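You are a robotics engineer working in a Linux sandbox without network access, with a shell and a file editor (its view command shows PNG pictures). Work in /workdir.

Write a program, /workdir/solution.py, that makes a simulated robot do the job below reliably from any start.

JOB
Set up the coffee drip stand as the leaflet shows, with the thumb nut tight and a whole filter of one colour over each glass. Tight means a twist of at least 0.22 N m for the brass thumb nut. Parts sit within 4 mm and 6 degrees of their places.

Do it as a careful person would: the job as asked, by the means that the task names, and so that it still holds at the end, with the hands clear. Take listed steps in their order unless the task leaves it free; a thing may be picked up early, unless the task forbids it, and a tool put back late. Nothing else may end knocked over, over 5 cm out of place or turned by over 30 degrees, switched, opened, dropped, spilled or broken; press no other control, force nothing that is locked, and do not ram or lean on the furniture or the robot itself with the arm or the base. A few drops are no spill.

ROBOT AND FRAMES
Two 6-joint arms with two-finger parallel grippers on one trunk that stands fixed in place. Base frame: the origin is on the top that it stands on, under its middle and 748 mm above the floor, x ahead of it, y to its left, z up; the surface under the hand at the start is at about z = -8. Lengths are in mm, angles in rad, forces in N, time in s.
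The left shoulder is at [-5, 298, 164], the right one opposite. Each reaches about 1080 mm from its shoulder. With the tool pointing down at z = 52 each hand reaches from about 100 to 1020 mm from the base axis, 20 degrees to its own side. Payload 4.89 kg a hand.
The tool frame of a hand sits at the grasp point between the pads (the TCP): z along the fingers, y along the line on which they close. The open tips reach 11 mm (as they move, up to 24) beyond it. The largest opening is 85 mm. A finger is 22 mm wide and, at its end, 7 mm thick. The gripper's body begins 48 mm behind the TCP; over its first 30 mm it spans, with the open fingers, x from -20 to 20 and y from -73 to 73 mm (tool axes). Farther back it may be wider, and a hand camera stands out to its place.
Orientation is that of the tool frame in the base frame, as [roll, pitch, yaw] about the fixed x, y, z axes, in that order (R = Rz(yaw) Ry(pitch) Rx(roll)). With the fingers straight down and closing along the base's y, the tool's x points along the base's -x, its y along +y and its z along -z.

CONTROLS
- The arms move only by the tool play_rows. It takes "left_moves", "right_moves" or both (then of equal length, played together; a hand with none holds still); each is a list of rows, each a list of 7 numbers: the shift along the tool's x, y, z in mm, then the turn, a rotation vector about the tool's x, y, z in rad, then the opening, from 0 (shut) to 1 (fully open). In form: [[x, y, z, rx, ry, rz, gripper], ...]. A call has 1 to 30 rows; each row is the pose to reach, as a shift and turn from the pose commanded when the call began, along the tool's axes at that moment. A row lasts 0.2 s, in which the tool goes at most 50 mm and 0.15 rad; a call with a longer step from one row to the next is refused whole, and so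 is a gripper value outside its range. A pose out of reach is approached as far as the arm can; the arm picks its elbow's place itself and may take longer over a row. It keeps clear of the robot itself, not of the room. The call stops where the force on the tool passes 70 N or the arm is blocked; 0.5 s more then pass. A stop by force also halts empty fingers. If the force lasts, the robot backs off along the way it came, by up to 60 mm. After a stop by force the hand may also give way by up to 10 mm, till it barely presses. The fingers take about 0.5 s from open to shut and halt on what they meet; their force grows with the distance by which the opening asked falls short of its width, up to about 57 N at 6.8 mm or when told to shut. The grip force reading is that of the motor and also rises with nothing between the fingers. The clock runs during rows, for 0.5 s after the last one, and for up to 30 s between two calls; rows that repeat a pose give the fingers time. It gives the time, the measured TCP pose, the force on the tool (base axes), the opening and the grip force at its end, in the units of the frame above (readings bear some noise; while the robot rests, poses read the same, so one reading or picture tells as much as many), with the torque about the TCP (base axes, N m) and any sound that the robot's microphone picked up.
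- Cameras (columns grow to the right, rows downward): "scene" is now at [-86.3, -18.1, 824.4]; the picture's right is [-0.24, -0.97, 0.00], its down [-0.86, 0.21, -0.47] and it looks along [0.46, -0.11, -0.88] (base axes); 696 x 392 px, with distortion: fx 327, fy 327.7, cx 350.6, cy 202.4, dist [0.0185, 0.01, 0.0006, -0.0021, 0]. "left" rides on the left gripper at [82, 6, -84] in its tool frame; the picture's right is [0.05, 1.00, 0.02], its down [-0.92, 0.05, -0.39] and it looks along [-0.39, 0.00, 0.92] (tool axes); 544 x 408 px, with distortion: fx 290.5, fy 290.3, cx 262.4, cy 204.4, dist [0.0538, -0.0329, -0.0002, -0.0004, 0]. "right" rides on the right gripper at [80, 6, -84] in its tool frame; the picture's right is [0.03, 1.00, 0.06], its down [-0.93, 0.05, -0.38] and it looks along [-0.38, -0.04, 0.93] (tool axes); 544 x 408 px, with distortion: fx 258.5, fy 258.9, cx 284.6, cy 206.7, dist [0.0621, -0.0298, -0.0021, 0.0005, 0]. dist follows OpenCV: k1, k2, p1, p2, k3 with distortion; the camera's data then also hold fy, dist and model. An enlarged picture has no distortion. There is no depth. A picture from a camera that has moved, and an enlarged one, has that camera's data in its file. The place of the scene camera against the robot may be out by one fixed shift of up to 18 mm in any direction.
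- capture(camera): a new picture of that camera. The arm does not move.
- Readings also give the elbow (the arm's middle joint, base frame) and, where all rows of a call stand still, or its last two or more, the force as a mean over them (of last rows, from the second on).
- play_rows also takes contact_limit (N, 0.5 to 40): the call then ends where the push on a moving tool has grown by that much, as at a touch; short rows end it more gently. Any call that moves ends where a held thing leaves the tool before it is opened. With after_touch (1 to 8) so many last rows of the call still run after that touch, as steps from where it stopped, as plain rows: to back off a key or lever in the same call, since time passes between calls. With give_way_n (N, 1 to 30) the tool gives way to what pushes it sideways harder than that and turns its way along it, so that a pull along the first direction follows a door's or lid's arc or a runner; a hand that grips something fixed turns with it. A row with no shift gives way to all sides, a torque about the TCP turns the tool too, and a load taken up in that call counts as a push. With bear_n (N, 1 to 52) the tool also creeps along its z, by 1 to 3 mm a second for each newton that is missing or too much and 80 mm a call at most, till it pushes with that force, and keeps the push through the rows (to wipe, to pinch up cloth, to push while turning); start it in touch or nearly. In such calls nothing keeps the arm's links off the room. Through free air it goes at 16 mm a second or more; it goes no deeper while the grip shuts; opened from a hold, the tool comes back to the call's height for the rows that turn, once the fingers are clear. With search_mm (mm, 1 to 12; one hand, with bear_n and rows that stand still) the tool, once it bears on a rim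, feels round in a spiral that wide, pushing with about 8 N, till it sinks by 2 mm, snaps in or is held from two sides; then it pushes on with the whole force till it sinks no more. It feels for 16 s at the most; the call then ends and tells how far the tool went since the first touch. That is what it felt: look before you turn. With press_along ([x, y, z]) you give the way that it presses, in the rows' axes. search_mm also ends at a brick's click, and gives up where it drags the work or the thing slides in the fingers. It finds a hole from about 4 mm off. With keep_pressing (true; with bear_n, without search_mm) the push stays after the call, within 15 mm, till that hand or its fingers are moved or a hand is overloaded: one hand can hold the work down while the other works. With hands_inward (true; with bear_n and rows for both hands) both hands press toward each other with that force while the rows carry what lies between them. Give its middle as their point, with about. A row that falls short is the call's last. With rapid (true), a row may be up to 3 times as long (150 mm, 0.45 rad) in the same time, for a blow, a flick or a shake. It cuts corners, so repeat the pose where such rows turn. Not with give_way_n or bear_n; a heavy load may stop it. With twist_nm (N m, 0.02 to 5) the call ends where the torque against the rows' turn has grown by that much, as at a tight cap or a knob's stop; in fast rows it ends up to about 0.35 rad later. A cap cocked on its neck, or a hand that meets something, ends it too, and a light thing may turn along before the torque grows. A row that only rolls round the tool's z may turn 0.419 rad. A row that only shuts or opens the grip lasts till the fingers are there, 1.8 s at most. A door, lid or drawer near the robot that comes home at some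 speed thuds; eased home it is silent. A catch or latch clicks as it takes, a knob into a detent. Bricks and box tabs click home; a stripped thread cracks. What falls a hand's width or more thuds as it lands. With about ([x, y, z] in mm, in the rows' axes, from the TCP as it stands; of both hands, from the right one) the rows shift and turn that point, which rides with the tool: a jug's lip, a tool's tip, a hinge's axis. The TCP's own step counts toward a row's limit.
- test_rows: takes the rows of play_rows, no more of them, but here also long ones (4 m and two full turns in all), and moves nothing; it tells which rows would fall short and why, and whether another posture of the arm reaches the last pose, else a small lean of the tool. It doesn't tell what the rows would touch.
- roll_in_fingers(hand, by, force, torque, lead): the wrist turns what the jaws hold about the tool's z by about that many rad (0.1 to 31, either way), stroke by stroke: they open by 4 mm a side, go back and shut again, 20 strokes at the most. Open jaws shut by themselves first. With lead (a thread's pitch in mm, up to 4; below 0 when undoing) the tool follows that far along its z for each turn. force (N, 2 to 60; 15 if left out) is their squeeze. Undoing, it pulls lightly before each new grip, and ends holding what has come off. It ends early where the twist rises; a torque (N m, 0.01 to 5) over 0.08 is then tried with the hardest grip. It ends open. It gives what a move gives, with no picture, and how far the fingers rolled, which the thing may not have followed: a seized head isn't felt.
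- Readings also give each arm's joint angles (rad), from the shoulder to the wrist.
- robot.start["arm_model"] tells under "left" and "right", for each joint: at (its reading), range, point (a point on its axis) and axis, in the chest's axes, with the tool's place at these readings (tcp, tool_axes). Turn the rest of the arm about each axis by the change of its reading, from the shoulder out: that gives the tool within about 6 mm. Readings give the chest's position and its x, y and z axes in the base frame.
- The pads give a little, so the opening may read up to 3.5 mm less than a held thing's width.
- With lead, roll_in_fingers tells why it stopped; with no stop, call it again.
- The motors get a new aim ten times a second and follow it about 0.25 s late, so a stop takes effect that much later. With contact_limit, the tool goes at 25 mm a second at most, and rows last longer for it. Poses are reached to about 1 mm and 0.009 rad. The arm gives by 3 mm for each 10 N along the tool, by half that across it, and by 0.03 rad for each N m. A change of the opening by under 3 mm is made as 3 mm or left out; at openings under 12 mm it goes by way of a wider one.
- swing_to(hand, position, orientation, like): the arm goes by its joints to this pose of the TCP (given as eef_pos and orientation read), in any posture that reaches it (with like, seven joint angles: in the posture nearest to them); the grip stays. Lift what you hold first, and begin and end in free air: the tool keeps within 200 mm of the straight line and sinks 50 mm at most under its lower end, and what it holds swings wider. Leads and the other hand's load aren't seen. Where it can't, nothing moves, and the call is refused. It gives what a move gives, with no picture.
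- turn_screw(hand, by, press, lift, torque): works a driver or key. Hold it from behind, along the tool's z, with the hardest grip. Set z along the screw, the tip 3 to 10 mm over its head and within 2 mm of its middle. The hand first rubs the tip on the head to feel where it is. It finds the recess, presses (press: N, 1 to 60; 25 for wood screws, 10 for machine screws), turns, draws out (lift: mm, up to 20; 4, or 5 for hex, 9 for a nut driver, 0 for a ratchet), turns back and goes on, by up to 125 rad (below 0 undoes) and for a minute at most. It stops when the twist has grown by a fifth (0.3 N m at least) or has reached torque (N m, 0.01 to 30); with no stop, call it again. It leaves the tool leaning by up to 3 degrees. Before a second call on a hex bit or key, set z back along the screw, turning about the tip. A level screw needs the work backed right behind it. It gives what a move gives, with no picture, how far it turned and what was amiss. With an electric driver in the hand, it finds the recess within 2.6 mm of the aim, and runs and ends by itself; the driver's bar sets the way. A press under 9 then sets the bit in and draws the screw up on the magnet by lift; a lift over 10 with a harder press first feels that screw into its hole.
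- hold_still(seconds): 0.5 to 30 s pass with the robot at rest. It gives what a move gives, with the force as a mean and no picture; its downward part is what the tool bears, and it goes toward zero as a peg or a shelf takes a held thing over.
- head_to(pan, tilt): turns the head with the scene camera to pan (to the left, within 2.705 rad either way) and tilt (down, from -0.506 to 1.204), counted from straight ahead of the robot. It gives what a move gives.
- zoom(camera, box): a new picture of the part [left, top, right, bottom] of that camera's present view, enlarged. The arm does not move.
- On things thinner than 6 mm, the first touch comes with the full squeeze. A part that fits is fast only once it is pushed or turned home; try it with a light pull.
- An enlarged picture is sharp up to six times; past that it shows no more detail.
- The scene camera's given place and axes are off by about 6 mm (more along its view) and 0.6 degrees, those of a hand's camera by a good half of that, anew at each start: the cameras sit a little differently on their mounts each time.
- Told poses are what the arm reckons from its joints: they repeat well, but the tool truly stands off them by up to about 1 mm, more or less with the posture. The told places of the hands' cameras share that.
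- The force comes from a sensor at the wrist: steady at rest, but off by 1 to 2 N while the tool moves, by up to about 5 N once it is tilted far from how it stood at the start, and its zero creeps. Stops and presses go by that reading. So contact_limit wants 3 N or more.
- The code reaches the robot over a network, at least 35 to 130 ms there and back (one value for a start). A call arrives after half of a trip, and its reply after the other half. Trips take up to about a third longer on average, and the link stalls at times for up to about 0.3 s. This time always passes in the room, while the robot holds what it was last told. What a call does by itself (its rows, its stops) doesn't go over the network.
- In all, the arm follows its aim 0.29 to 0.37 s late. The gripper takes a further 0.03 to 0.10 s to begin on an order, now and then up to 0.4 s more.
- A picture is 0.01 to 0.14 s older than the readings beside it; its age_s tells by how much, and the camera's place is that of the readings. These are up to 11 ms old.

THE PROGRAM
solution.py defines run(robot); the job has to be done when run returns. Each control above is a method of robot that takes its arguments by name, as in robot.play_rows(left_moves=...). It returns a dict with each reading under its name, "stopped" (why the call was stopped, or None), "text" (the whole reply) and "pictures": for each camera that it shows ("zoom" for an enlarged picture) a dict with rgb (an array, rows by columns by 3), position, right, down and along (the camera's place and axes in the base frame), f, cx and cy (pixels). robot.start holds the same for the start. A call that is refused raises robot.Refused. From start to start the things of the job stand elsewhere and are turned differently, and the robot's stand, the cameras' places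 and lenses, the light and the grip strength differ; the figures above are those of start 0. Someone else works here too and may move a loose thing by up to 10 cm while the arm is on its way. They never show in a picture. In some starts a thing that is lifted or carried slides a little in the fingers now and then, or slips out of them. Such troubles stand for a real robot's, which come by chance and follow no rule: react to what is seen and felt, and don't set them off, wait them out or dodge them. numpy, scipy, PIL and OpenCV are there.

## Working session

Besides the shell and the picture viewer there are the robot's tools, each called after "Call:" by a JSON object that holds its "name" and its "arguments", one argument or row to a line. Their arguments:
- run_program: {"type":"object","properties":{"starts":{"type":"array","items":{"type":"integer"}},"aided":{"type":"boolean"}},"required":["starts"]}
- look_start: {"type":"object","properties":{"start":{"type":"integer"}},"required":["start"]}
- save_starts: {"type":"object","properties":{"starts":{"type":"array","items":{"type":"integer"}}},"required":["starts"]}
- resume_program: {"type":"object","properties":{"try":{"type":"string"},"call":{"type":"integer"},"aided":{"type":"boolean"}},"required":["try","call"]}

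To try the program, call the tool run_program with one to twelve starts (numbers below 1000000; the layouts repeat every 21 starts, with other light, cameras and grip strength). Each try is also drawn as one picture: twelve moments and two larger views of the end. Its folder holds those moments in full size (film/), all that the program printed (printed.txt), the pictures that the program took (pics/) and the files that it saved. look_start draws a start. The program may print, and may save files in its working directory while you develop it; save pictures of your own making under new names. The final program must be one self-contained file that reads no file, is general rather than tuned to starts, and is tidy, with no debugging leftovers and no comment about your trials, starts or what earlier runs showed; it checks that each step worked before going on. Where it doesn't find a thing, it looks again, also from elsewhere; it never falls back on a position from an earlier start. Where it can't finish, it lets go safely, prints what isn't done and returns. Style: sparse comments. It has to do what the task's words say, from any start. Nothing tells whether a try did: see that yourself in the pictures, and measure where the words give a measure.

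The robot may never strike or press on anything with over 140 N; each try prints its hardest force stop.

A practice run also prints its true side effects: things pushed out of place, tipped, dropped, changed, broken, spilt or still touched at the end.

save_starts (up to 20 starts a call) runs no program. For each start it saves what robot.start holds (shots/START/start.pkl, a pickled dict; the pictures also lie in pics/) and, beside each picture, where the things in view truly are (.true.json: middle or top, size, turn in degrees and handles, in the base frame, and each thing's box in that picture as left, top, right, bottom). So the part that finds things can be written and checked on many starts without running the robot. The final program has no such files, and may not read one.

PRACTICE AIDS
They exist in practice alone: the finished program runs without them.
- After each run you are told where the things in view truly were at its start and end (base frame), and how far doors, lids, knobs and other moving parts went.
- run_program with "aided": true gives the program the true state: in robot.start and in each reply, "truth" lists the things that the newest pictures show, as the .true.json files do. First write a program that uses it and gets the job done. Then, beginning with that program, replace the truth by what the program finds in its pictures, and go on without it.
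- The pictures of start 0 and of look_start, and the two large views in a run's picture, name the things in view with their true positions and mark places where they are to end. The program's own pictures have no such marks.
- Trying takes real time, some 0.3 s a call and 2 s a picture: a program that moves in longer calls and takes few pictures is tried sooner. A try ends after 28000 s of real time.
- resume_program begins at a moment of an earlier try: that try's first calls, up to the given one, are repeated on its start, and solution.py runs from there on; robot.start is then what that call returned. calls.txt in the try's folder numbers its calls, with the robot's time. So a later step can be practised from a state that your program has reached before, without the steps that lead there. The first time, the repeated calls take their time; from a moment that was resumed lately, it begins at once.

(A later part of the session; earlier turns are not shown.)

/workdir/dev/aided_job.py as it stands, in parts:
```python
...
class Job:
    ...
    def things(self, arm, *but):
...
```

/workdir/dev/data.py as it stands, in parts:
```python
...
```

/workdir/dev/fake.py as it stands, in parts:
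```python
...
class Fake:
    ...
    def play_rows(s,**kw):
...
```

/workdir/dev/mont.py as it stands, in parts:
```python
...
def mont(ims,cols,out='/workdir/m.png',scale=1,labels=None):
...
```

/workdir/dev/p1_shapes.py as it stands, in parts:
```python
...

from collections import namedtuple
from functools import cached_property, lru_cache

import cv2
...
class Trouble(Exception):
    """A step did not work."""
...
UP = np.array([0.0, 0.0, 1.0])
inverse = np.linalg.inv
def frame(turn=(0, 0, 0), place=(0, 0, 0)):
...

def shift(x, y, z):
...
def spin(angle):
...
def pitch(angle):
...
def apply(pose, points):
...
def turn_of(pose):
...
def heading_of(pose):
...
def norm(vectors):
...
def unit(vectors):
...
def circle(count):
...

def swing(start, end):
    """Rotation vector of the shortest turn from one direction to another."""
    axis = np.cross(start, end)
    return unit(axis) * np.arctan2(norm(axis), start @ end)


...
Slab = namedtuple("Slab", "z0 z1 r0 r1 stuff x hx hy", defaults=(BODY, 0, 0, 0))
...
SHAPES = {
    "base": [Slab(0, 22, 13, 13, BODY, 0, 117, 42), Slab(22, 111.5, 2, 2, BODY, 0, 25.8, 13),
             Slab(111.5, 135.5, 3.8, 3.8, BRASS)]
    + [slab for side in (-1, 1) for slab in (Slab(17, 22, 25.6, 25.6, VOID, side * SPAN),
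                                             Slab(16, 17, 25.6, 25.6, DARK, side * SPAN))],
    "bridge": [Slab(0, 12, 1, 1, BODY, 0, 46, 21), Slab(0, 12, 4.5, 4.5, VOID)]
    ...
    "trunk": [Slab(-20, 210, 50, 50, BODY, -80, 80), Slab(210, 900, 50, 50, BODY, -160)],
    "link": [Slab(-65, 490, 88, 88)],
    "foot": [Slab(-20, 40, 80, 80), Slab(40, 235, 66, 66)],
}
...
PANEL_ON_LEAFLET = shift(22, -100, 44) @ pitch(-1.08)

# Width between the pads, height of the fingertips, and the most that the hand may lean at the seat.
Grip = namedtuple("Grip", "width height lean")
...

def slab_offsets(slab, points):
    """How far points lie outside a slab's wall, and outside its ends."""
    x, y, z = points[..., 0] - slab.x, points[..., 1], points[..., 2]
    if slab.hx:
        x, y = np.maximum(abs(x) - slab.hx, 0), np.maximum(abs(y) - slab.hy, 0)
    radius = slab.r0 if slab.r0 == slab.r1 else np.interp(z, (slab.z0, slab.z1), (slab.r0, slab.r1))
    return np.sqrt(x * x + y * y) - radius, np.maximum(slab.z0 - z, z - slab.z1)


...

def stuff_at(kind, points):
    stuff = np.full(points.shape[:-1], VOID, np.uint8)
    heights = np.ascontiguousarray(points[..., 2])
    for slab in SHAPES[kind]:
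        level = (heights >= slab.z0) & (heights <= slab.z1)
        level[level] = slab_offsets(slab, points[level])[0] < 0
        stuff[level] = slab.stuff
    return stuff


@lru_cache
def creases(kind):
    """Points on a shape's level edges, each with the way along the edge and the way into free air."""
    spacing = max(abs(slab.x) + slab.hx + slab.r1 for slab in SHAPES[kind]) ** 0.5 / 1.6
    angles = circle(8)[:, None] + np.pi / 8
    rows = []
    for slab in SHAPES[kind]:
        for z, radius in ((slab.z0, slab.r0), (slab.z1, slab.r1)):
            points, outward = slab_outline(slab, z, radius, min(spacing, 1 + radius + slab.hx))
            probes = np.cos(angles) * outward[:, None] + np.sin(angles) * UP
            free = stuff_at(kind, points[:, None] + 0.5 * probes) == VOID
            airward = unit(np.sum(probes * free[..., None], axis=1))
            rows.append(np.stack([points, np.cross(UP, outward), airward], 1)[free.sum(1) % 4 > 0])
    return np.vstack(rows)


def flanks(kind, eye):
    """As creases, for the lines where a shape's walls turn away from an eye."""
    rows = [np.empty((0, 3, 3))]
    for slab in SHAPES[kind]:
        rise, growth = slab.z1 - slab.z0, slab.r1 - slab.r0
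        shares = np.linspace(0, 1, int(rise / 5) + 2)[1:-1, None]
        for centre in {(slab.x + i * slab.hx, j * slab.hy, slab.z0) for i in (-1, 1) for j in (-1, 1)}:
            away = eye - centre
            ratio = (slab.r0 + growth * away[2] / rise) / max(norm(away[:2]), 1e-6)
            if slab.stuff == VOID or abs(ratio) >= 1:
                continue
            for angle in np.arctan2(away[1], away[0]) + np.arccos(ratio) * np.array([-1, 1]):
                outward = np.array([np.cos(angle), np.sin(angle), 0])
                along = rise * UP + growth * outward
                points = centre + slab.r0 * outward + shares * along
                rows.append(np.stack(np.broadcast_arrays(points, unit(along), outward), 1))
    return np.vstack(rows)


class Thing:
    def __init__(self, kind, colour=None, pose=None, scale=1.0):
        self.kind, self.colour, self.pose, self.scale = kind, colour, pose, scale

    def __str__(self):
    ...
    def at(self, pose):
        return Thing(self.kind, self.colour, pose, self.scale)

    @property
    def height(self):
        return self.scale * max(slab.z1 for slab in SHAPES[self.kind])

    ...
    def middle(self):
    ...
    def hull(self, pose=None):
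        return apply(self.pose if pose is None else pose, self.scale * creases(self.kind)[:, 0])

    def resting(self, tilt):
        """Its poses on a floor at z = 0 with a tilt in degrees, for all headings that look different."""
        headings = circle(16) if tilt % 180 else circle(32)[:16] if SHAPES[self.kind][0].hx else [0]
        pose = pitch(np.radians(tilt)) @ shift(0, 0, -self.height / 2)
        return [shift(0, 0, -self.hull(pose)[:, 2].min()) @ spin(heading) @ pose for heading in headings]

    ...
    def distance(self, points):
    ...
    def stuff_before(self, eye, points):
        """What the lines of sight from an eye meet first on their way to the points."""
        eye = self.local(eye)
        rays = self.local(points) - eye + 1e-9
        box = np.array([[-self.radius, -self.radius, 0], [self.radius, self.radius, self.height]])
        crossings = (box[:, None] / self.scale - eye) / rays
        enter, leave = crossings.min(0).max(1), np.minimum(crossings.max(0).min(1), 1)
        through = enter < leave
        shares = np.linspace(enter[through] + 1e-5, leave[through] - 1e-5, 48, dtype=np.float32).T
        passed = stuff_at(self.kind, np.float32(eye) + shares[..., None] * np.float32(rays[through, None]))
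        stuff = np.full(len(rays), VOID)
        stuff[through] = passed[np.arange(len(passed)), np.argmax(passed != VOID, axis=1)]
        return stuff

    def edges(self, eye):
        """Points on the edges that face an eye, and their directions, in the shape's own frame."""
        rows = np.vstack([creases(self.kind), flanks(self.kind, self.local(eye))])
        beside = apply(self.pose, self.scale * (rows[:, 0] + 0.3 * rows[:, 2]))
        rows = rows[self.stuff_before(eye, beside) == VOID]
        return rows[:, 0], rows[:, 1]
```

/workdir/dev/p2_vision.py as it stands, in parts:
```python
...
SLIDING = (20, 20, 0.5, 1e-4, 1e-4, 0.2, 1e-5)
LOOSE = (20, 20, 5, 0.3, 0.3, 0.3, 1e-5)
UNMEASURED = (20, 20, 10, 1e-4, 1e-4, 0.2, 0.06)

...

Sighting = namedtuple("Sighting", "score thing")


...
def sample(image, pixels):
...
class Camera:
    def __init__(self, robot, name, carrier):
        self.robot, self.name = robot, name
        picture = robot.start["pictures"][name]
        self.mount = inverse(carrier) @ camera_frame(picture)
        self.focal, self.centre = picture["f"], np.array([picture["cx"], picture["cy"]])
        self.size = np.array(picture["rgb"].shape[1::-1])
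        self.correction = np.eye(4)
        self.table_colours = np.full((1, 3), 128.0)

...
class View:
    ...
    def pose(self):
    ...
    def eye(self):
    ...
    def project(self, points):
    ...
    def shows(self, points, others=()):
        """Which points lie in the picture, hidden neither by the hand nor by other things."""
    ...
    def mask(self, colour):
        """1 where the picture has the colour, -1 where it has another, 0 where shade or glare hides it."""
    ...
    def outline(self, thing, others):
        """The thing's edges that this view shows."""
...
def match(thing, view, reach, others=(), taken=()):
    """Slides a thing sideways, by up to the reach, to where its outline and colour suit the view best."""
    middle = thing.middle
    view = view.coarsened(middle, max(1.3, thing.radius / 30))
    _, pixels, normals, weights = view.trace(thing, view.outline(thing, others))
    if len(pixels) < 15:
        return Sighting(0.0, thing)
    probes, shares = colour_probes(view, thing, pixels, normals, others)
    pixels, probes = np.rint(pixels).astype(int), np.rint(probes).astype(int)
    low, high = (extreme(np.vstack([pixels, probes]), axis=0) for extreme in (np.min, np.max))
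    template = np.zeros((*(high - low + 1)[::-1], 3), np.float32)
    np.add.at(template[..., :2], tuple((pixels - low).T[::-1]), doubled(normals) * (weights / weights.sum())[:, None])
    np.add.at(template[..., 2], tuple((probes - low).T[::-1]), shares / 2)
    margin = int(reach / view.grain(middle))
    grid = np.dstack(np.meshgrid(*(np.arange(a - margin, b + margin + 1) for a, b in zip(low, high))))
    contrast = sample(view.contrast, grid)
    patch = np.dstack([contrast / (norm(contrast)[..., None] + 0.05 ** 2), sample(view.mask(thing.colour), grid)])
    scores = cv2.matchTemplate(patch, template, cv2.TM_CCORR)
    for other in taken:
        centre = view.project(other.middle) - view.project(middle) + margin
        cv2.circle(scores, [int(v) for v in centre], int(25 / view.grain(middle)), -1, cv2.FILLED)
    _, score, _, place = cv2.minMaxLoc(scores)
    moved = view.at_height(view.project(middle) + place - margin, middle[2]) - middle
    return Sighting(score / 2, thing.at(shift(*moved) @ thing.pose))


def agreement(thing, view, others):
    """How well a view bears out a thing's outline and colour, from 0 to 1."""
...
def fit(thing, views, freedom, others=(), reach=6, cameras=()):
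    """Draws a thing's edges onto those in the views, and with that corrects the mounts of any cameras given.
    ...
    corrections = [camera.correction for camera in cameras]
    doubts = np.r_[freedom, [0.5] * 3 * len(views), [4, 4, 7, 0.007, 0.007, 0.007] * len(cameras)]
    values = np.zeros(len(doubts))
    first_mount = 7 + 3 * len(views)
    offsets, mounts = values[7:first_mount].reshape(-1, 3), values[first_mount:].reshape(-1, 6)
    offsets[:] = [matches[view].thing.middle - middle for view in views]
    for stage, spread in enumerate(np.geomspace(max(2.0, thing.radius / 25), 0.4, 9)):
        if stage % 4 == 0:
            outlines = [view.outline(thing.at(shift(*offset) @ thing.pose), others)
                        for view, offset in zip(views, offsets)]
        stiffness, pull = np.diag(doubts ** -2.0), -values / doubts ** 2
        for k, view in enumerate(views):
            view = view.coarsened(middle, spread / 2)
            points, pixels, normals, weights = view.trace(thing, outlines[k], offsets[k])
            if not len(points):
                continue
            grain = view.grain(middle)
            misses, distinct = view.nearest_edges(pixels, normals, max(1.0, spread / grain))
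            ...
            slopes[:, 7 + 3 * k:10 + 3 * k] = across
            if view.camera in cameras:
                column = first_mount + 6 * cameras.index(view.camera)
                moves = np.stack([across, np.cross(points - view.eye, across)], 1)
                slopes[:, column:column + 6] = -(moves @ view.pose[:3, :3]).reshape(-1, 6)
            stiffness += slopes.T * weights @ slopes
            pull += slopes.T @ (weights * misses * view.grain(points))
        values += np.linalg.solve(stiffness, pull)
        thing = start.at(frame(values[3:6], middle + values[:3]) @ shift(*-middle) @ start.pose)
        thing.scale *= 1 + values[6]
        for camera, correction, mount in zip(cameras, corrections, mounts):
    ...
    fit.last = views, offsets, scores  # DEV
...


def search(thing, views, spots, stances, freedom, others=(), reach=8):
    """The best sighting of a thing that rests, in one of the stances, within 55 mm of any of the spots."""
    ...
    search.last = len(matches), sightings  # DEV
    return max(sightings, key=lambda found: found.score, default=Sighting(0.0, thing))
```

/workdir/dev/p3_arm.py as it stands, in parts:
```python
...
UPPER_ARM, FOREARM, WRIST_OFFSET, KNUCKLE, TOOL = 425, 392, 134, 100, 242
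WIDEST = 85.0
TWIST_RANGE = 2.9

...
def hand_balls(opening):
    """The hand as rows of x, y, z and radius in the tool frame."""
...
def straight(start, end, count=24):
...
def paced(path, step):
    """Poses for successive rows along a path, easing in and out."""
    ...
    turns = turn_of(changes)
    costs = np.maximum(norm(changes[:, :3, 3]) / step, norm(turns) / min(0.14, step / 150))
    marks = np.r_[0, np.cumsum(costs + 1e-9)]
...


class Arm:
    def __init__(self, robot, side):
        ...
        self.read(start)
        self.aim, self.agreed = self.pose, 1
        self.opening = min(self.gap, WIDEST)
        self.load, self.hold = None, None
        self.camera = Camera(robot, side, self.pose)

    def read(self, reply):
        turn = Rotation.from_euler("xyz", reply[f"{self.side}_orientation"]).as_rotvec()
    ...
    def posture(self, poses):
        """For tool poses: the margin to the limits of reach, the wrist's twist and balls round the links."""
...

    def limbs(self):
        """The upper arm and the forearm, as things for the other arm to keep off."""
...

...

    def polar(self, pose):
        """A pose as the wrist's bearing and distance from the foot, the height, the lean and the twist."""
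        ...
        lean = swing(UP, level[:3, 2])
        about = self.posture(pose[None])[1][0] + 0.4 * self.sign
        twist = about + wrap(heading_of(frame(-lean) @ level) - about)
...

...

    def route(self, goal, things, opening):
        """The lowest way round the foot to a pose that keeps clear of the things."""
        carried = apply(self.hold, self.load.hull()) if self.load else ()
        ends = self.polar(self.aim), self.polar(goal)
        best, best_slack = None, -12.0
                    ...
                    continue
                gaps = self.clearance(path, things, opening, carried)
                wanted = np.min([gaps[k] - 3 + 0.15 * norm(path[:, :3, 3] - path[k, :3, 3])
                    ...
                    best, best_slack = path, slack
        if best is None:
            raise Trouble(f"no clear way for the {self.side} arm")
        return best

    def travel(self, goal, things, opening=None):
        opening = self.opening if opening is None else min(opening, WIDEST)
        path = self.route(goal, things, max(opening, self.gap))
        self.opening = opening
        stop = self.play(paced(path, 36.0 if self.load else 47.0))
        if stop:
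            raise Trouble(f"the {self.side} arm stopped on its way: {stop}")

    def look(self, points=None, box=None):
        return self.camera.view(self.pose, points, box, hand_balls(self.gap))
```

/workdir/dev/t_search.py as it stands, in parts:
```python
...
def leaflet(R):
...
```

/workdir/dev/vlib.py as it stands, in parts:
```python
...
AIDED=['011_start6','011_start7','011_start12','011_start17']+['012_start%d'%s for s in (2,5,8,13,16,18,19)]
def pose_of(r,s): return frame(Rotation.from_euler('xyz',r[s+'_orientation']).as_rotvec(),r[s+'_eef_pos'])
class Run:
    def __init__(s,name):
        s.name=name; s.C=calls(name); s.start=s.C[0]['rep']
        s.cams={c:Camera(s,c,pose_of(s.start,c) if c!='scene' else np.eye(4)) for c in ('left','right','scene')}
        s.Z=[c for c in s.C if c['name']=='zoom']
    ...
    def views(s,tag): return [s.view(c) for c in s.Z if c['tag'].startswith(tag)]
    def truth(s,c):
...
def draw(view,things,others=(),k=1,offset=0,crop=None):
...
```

```bash
cd /workdir/dev; mkdir -p old/v3; cp p1_shapes.py p2_vision.py p3_arm.py old/v3/; python3 - <<'E'
def edit(path, pairs):
    s=open(path).read()
    for a,b in pairs:
        assert a in s,(path,a)
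        s=s.replace(a,b)
    open(path,'w').write(s)
s=open('p1_shapes.py').read()
edit('p1_shapes.py',[
("from collections import namedtuple\n","from collections import namedtuple\nfrom contextlib import suppress\n"),
("BRASS","TRIM"),
("def stuff_at(kind, points):","def stuff_at(shape, points):"),
("def creases(kind):","def creases(shape):"),
("def flanks(kind, eye):","def flanks(shape, eye):"),
("SHAPES[kind]","shape"),("stuff_at(kind,","stuff_at(shape,"),
("SHAPES[self.kind]","self.shape"),("creases(self.kind)","creases(self.shape)"),("flanks(self.kind","flanks(self.shape"),("stuff_at(self.kind","stuff_at(self.shape"),
("""pose=None, scale=1.0):
        self.kind, self.colour, self.pose, self.scale = kind, colour, pose, scale
""","""pose=None, scale=1.0, shape=None):
        self.kind, self.colour, self.pose, self.scale = kind, colour, pose, scale
        self.shape = tuple(shape or SHAPES[kind])
"""),
("pose, self.scale)\n","pose, self.scale, self.shape)\n"),
(s[s.index("# Width between the pads"):s.index("def slab_offsets")],'''# The gold lettering on the front of the post.
LABEL = np.array([(x, -15, z) for x in range(-18, 19, 3) for z in range(60, 77, 4)])

# Width between the pads, heights for the fingertips, and the most that the hand should lean.
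Grip = namedtuple("Grip", "width heights lean")
GRIPS = {
    "glass": Grip(57, (50,), 0.95), "bridge": Grip(45, (2.5,), 0.5), "nut": Grip(30, (6.5,), 0.65),
    "saucer": Grip(58.6, (10,), 0.65), "chamber": Grip(51, (29,), 0.65), "press": Grip(13, (18, 5), 0.25),
    "lid": Grip(14, (15.5,), 0.65),
}

# Height of a part's underside on the stand; how far above that it can first touch, and when it counts as in.
Seat = namedtuple("Seat", "height depth slack")
SEATS = {
    "glass": Seat(17.5, 5, 2.2), "bridge": Seat(112, 24, 15), "nut": Seat(132.5, 3.6, 0.8),
    "saucer": Seat(118, 6, 3), "chamber": Seat(126, 10, 4), "press": Seat(141.3, 35, 4), "lid": Seat(170, 6, 3),
}
THREAD, TIGHT = 8.5, 0.36

# Tilts in degrees at which a toppled part comes to rest.
TOPPLED = {"glass": 86, "nut": 90, "chamber": 89, "press": 123}


'''),
("    def resting(self, tilt):",'''    def moved(self, turn=(0, 0, 0), offset=0):
        """The thing turned about its middle and shifted."""
        return self.at(frame(turn, self.middle + offset) @ shift(*-self.middle) @ self.pose)

    def resting(self, tilt):'''),
("def swing(start, end):",'''def ring(count):
    return np.c_[np.cos(circle(count)), np.sin(circle(count)), np.zeros(count)]


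def swing(start, end):'''),
])
s=open('p2_vision.py').read()
edit('p2_vision.py',[
("UNMEASURED = ","HELD = (3, 3, 3, 0.05, 0.05, 0.05, 1e-5)\nUNMEASURED = "),
('Sighting = namedtuple("Sighting", "score thing")\n','''WHOLE = (0, 0, 1, 1)

# Scores from which a sighting is worth a closer look, and from which it is believed.
FAINT, SURE = 0.3, 0.48
Sighting = namedtuple("Sighting", "score thing")


def likeliest(*sightings):
    return max(sightings, key=lambda found: found.score)
'''),
("])\n\nWHOLE","])\nWHOLE"),
('''    def __init__(self, robot, name, carrier):
        self.robot, self.name = robot, name
        picture = robot.start["pictures"][name]
''','''    def __init__(self, robot, name, picture, carrier):
        self.robot, self.name = robot, name
'''),
("thing.at(shift(*moved) @ thing.pose)","thing.moved(offset=offset)"),
("    moved = view.at_height","    offset = view.at_height"),
('''            outlines = [view.outline(thing.at(shift(*offset) @ thing.pose), others)
                        for view, offset in zip(views, offsets)]''','''            outlines = [view.outline(thing.moved(offset=offset), others) for view, offset in zip(views, offsets)]'''),
("start.at(frame(values[3:6], middle + values[:3]) @ shift(*-middle) @ start.pose)","start.moved(values[3:6], values[:3])"),
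("thing.at(shift(*offset) @ thing.pose)","thing.moved(offset=offset)"),
("def search(",'''def refine(thing, views, freedom, others=()):
    """The best of several fits that begin at and about a thing's supposed pose."""
    found = likeliest(*(fit(thing, views, freedom, others, reach) for reach in (0, 6)))
    if found.score > 0.75:
        return found
    starts = [thing.moved(offset=2.5 * way) for way in ring(5)]
    if freedom in (LOOSE, HELD):
        starts += [found.thing.moved(0.25 * way) for way in ring(5)]
    return likeliest(found, *(fit(start, views, freedom, others, 0) for start in starts))


def search('''),
("max(sightings, key=lambda found: found.score, default=Sighting(0.0, thing))","likeliest(Sighting(0.0, thing), *sightings)"),
])
s=open('p3_arm.py').read()
edit('p3_arm.py',[
("WIDEST = 85.0\n","SHOULDER_RADIUS = 90\nWIDEST = 85.0\n"),
('''        self.aim, self.agreed = self.pose, 1
        self.opening = min(self.gap, WIDEST)
        self.load, self.hold = None, None
        self.camera = Camera(robot, side, self.pose)
''','''        self.opening = min(self.gap, WIDEST)
        self.load = self.hold = self.taken_at = None
        self.camera = Camera(robot, side, start["pictures"][side], self.pose)
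        self.calibrated = False
'''),
(s[s.index("    def limbs(self)"):s.index("    def polar(")],'''    def twist(self, pose):
        return self.posture(pose[None])[1][0]

    def limbs(self):
        """The upper arm, the forearm and the hand, as things for the other arm to keep off."""
        links = self.posture(self.pose[None])[2][0]
        spans = (links[7], links[6]), (links[5], links[1]), apply(self.pose, [(0, 0, -40), (0, 0, -TOOL)])
        return [Thing("link", pose=frame(swing(UP, unit(b - a)), a), shape=[Slab(-65, norm(b - a) + 65, 88, 88)])
                for a, b in spans]

    def clearance(self, poses, things, opening, with_load=True):
        """Least distance from the arm to the things, for each pose."""
        balls = hand_balls(opening)
        if self.load and with_load:
            balls = np.vstack([balls, np.pad(self.load.hull(self.hold), ((0, 0), (0, 1)))])
        links = self.posture(poses)[2]
        centres = np.einsum("nij,kj->nki", poses[:, :3, :3], balls[:, :3]) + poses[:, None, :3, 3]
        centres = np.concatenate([centres, links[:, :-1]], 1)
        radii = np.r_[balls[:, 3], np.full(links.shape[1] - 1, 58)]
        gaps = np.full(centres.shape[:2], 100.0)
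        for thing in things:
            near = norm(centres - thing.middle) - radii < 1.6 * thing.radius + thing.height / 2 + 50
            gaps[near] = np.minimum(gaps[near], thing.distance(centres[near]) - radii[near.nonzero()[1]])
            # The shoulder sweeps so low round the foot that it can meet a tall part.
            if thing.kind in GRIPS and thing.hull()[:, 2].max() > self.foot[2] - SHOULDER_RADIUS:
                beside = norm(links[:, -1, :2] - thing.middle[:2]) - thing.radius - SHOULDER_RADIUS / 2
                gaps = np.minimum(gaps, beside[:, None])
        return gaps.min(1)

    def send(self, changes, **options):
        """Plays rows of shifts and turns at the present opening. Returns why that ended early, or None."""
        rows = np.c_[changes, np.full(len(changes), self.opening / WIDEST)].tolist()
        try:
            reply = self.robot.play_rows(**{f"{self.side}_moves": rows}, **options)
        except self.robot.Refused as refusal:
            raise Trouble(f"the {self.side} arm refused a move: {refusal}") from refusal
        self.read(reply)
        return reply["stopped"]

    def is_off(self, pose, distance, angle):
        error = inverse(pose) @ self.pose
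        return norm(error[:3, 3]) > distance or norm(turn_of(error)) > angle

    def play(self, poses, **options):
        """Goes through poses, one a row. Returns whether a touch ended that, if it was asked to feel for one."""
        while len(poses):
            changes = inverse(self.pose) @ poses[:30]
            turns = turn_of(changes)
            count = int(np.argmax(np.r_[norm(turns[:-1]) > 2.9, True])) + 1
            stop = self.send(np.c_[changes[:, :3, 3], turns][:count], **options)
            if stop and "contact_limit" in options:
                return True
            if not stop and self.is_off(poses[count - 1], 5, 0.012):
                stop = self.send(np.zeros((1, 6)))
            if stop or self.is_off(poses[count - 1], 15, 0.06):
                raise Trouble(f"the {self.side} arm did not get there: {stop or 'it fell short'}")
            poses = poses[count:]
        return False

    def line(self, goal, step=25.0, **options):
        return self.play(paced(straight(self.pose, goal), step), **options)

    def rise(self, height, step=25.0):
        self.line(shift(0, 0, height) @ self.pose, step)

    def roll(self, angle, step, **options):
        count = int(abs(angle) / step) + 1
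        return self.send(np.outer(np.arange(1, count + 1), [0, 0, 0, 0, 0, angle / count]), **options)

    def open_to(self, opening):
        self.opening = float(np.clip(opening, 0, WIDEST))
        self.send(np.zeros((1, 6)))

    def holds(self, width):
        return self.squeeze > 6 and abs(self.gap + 1 - width) < 3

'''),
("self.posture(pose[None])[1][0] + 0.4","self.twist(pose) + 0.4"),
('''clear of the things."""
        carried = apply(self.hold, self.load.hull()) if self.load else ()
        ends = self.polar(self.aim)''','''clear of the things, or None."""
        ends = self.polar(self.pose)'''),
("things, opening, carried)","things, opening)"),
(s[s.index("        if best is None:"):],'''        return best

    def travel(self, goals, things, opening=None):
        """Goes to the first of the goals to which there is a clear way."""
        opening = self.opening if opening is None else min(opening, WIDEST)
        for goal in goals:
            path = self.route(goal, things, max(opening, self.gap))
            if path is not None:
                self.opening = opening
                self.play(paced(path, 36.0 if self.load else 44.0))
                return
        raise Trouble(f"there is no clear way for the {self.side} arm")

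    def look(self, points=None, box=None):
        balls = hand_balls(self.gap)
        balls[:, :3] = apply(self.pose, balls[:, :3])
        return self.camera.view(self.pose, points, box, balls)
'''),
("min(0.14, step / 150)","min(0.135, step / 150)"),
])
edit('p1_shapes.py',[('    "link": [Slab(-65, 490, 88, 88)],\n','')])
edit('vlib.py',[("Camera(s,c,pose_of","Camera(s,c,s.start['pictures'][c],pose_of")])
E
cat > t_b.py <<'E'
from vlib import *
# look-before-closing scores, covered bridge end, panel in scene zooms, sequential calibration
rows={}
for name in AIDED:
    R=Run(name); out=[]
    for c in R.Z:
        p=R.C[c['n']-1]
        if c['tag'].startswith('pick') and 'contact_limit' in p['kw']:
            col,kind=c['tag'].split()[1:]; tool=pose_of(c['state'],c['kw']['camera'])
            T=[t for t in R.truth(c) if str(t)==f'{col} {kind}' and norm(t.middle-tool[:3,3])<40 and t.q['tilt']<4]
            if T: rows.setdefault(kind,[]).append(refine(T[0],[R.view(c)],LOOSE).score)
    c=[c for c in R.Z if c['tag']=='pick wooden bridge'][1:2]
    if c:
        v=R.view(c[0]); T=[t for t in R.truth(c[0]) if t.kind=='bridge']
        sc,b=refine(T[0],[v],LOOSE)
        out+=['bridge %.2f'%sc]+['%.2f'%(sample(v.mask('wooden'),v.project(apply(b.pose,b.scale*(36*ring(40)+(e*78,0,12))))[None])<-.1).mean() for e in (-1,1)]
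    V=[v for v in R.views('survey') if v.camera.name=='scene']; t0=time.time()
    st=[spin(h)@shift(0,0,39)@pitch(-1.08)@spin(e*np.pi/2) for h in np.linspace(-.5,.5,7) for e in (-1,1)]
    sp=np.array([(x,y,0) for x in range(450,800,100) for y in range(-450,451,100)])
    sc,p=search(Thing('panel','green'),V,sp,st,LOOSE)
    from t_search import leaflet
    if p.pose is not None:
        left=np.sign(p.pose[1,0]); L=p.pose@spin(-left*np.pi/2)@inverse(PANEL_ON_LEAFLET); e=inverse(leaflet(R).pose)@L
        out+=[f'| panel {sc:.2f} {np.array([s for s,_ in search.last[1]])} left {left} {e[:3,3].round()} {turn_of(e)} {time.time()-t0:.0f}s']
    cams=[R.cams['left'],R.cams['right']]; ref=[c.correction for c in cams]
    for c in cams: c.correction=np.eye(4)
    V=R.views('calib'); b=R.base.moved((0,0,.03),(8,5,4)); b.scale*=1.02
    for c,r,fr in zip(cams,ref,(UNMEASURED,SLIDING)):
        W=[v for v in V if v.camera is c]
        sc,b=fit(b,W,fr,reach=20,cameras=[c]); out+=[f'| {sc:.2f} min {min(agreement(b,v,()) for v in W):.2f} {(b.pose-R.base.pose)[:3,3].round(1)} {b.scale/R.scale:.3f}']
    print(name[9:],*out,flush=True)
for k,r in rows.items(): print(k,np.sort(r)[:5],np.median(r).round(2))
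E
python3 t_b.py
```

```text
6 bridge 0.80 0.00 0.00 | panel 0.94 [0.94 0.94 0.35 0.35 0.31] left -1.0 [14.  4. -5.] [-0.   -0.03  0.  ] 1s | 0.67 min 0.60 [-0.2  0.2 -0. ] 1.002 | 0.72 min 0.63 [ 0.2 -0.2 -0.1] 1.002
7 bridge 0.82 0.00 0.00 | panel 0.40 [0.4  0.4  0.39 0.39 0.34] left -1.0 [13. 99. 14.] [ 0.14  0.03 -0.13] 0s | 0.68 min 0.62 [0.2 0.2 0.1] 1.002 | 0.72 min 0.65 [-0.2 -0.2 -0. ] 1.002
12 bridge 0.84 0.00 0.00 | panel 0.41 [0.34 0.34 0.41 0.41 0.32] left -1.0 [  8. 101.  14.] [ 0.13  0.02 -0.14] 1s | 0.70 min 0.63 [-0.7  0.3  0.2] 0.998 | 0.75 min 0.67 [ 0.7 -0.3  0.3] 0.998
17 | panel 0.71 [0.71 0.71 0.43 0.43 0.39] left 1.0 [ -5.   3. -20.] [-0.02 -0.03 -0.02] 0s | 0.71 min 0.65 [-0.  -0.  -0.1] 1.000 | 0.65 min 0.65 [ 0.5  0.3 -0.1] 1.000
2 bridge 0.84 0.00 0.00 | panel 0.39 [0.39 0.39 0.34 0.34 0.26] left -1.0 [-7. 97. 10.] [ 0.08  0.01 -0.06] 0s | 0.69 min 0.64 [-0.   0.4  0.3] 0.999 | 0.72 min 0.59 [ 0.1 -0.4  0.2] 0.999
5 bridge 0.85 0.00 0.00 | panel 0.88 [0.88 0.88 0.4  0.37 0.11] left -1.0 [  0. -16.  -8.] [-0.01 -0.03  0.  ] 0s | 0.73 min 0.62 [-0.3 -0.1  0.1] 1.002 | 0.73 min 0.66 [ 0.3  0.1 -0. ] 1.002
8 bridge 0.81 0.00 0.00 | panel 0.36 [0.36 0.35 0.31 0.26 0.22] left 1.0 [-22. -88.  17.] [ 0.17 -0.04  0.17] 0s | 0.73 min 0.69 [0.5 0.1 0.2] 0.999 | 0.73 min 0.65 [-0.6 -0.1  0.3] 0.999
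13 bridge 0.68 0.28 0.00 | panel 0.41 [0.41 0.41 0.34 0.36 0.37] left -1.0 [  9. 115.  16.] [ 0.15  0.06 -0.13] 1s | 0.73 min 0.65 [ 0.3  0.2 -0.4] 1.003 | 0.71 min 0.61 [-0.3 -0.2 -0.2] 1.003
16 bridge 0.84 0.00 0.00 | panel 0.94 [0.94 0.94 0.31 0.31 0.28] left -1.0 [ 5. -4. -7.] [-0.   -0.01 -0.  ] 0s | 0.70 min 0.61 [-0.3 -0.4  0.1] 1.000 | 0.72 min 0.63 [ 0.2  0.4 -0.1] 1.000
18 bridge 0.84 0.00 0.00 | panel 0.40 [0.4  0.36 0.34 0.   0.  ] left -1.0 [ 11. 104.  11.] [ 0.07  0.05 -0.17] 0s | 0.73 min 0.63 [-0.  -0.  -0.3] 0.998 | 0.73 min 0.63 [ 0.  0. -0.] 0.998
19 bridge 0.84 0.00 0.00 | panel 0.92 [0.92 0.92 0.3  0.3  0.42] left 1.0 [-5.  2. -7.] [ 0.01 -0.01  0.02] 0s | 0.09 min 0.00 [ 5.3 -6.5 16.6] 1.008 | 0.43 min 0.03 [-0.1  0.4 14.8] 1.008
glass [0.83 0.84 0.84 0.85 0.85] 0.87
bridge [0.67 0.86 0.87 0.88 0.89] 0.89
nut [0.49 0.58 0.88 0.91 0.92] 0.89
saucer [0.69 0.71 0.71 0.72 0.78] 0.82
chamber [0.66 0.7  0.73 0.74 0.75] 0.78
press [0.85 0.86 0.86 0.88 0.89] 0.89
lid [0.76 0.78 0.79 0.85 0.87] 0.88
```

```bash
cd /workdir/dev; cat > t.py <<'E'
from vlib import *
from t_search import leaflet
ims=[];lb=[]
for name,left in (('011_start7',1),('012_start2',1),('012_start8',-1)):
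    R=Run(name); V=[v for v in R.views('survey') if v.camera.name=='scene']
    L=leaflet(R); p=Thing('panel','green',L.pose@PANEL_ON_LEAFLET@spin(left*np.pi/2))
    v=max(V,key=lambda v:v.shows(p.hull()).mean())
    m=match(p,v,55); f=fit(m.thing,[v],LOOSE)
    print(name,heading_of(L.pose),p.middle,v.shows(p.hull()).mean(),m.score,f.score,f.thing.middle)
    ims+=[draw(v,[f.thing])]
mont(ims,3,scale=.7)
E
python3 t.py
```

```text
011_start7 0.05235987755982989 [573.81  87.24  38.28] 1.0 1.0930463075637817 0.8829696918379264 [569.25  83.25  30.05]
012_start2 -0.17453292519943295 [580.24 -11.54  36.28] 1.0 1.0937544107437134 0.9034552529875891 [567.54 -12.22  29.27]
012_start8 0.12217304763960307 [ 579.21 -347.34   35.28] 1.0 1.0960474014282227 0.9108960530860728 [ 574.43 -350.82   32.17]
```

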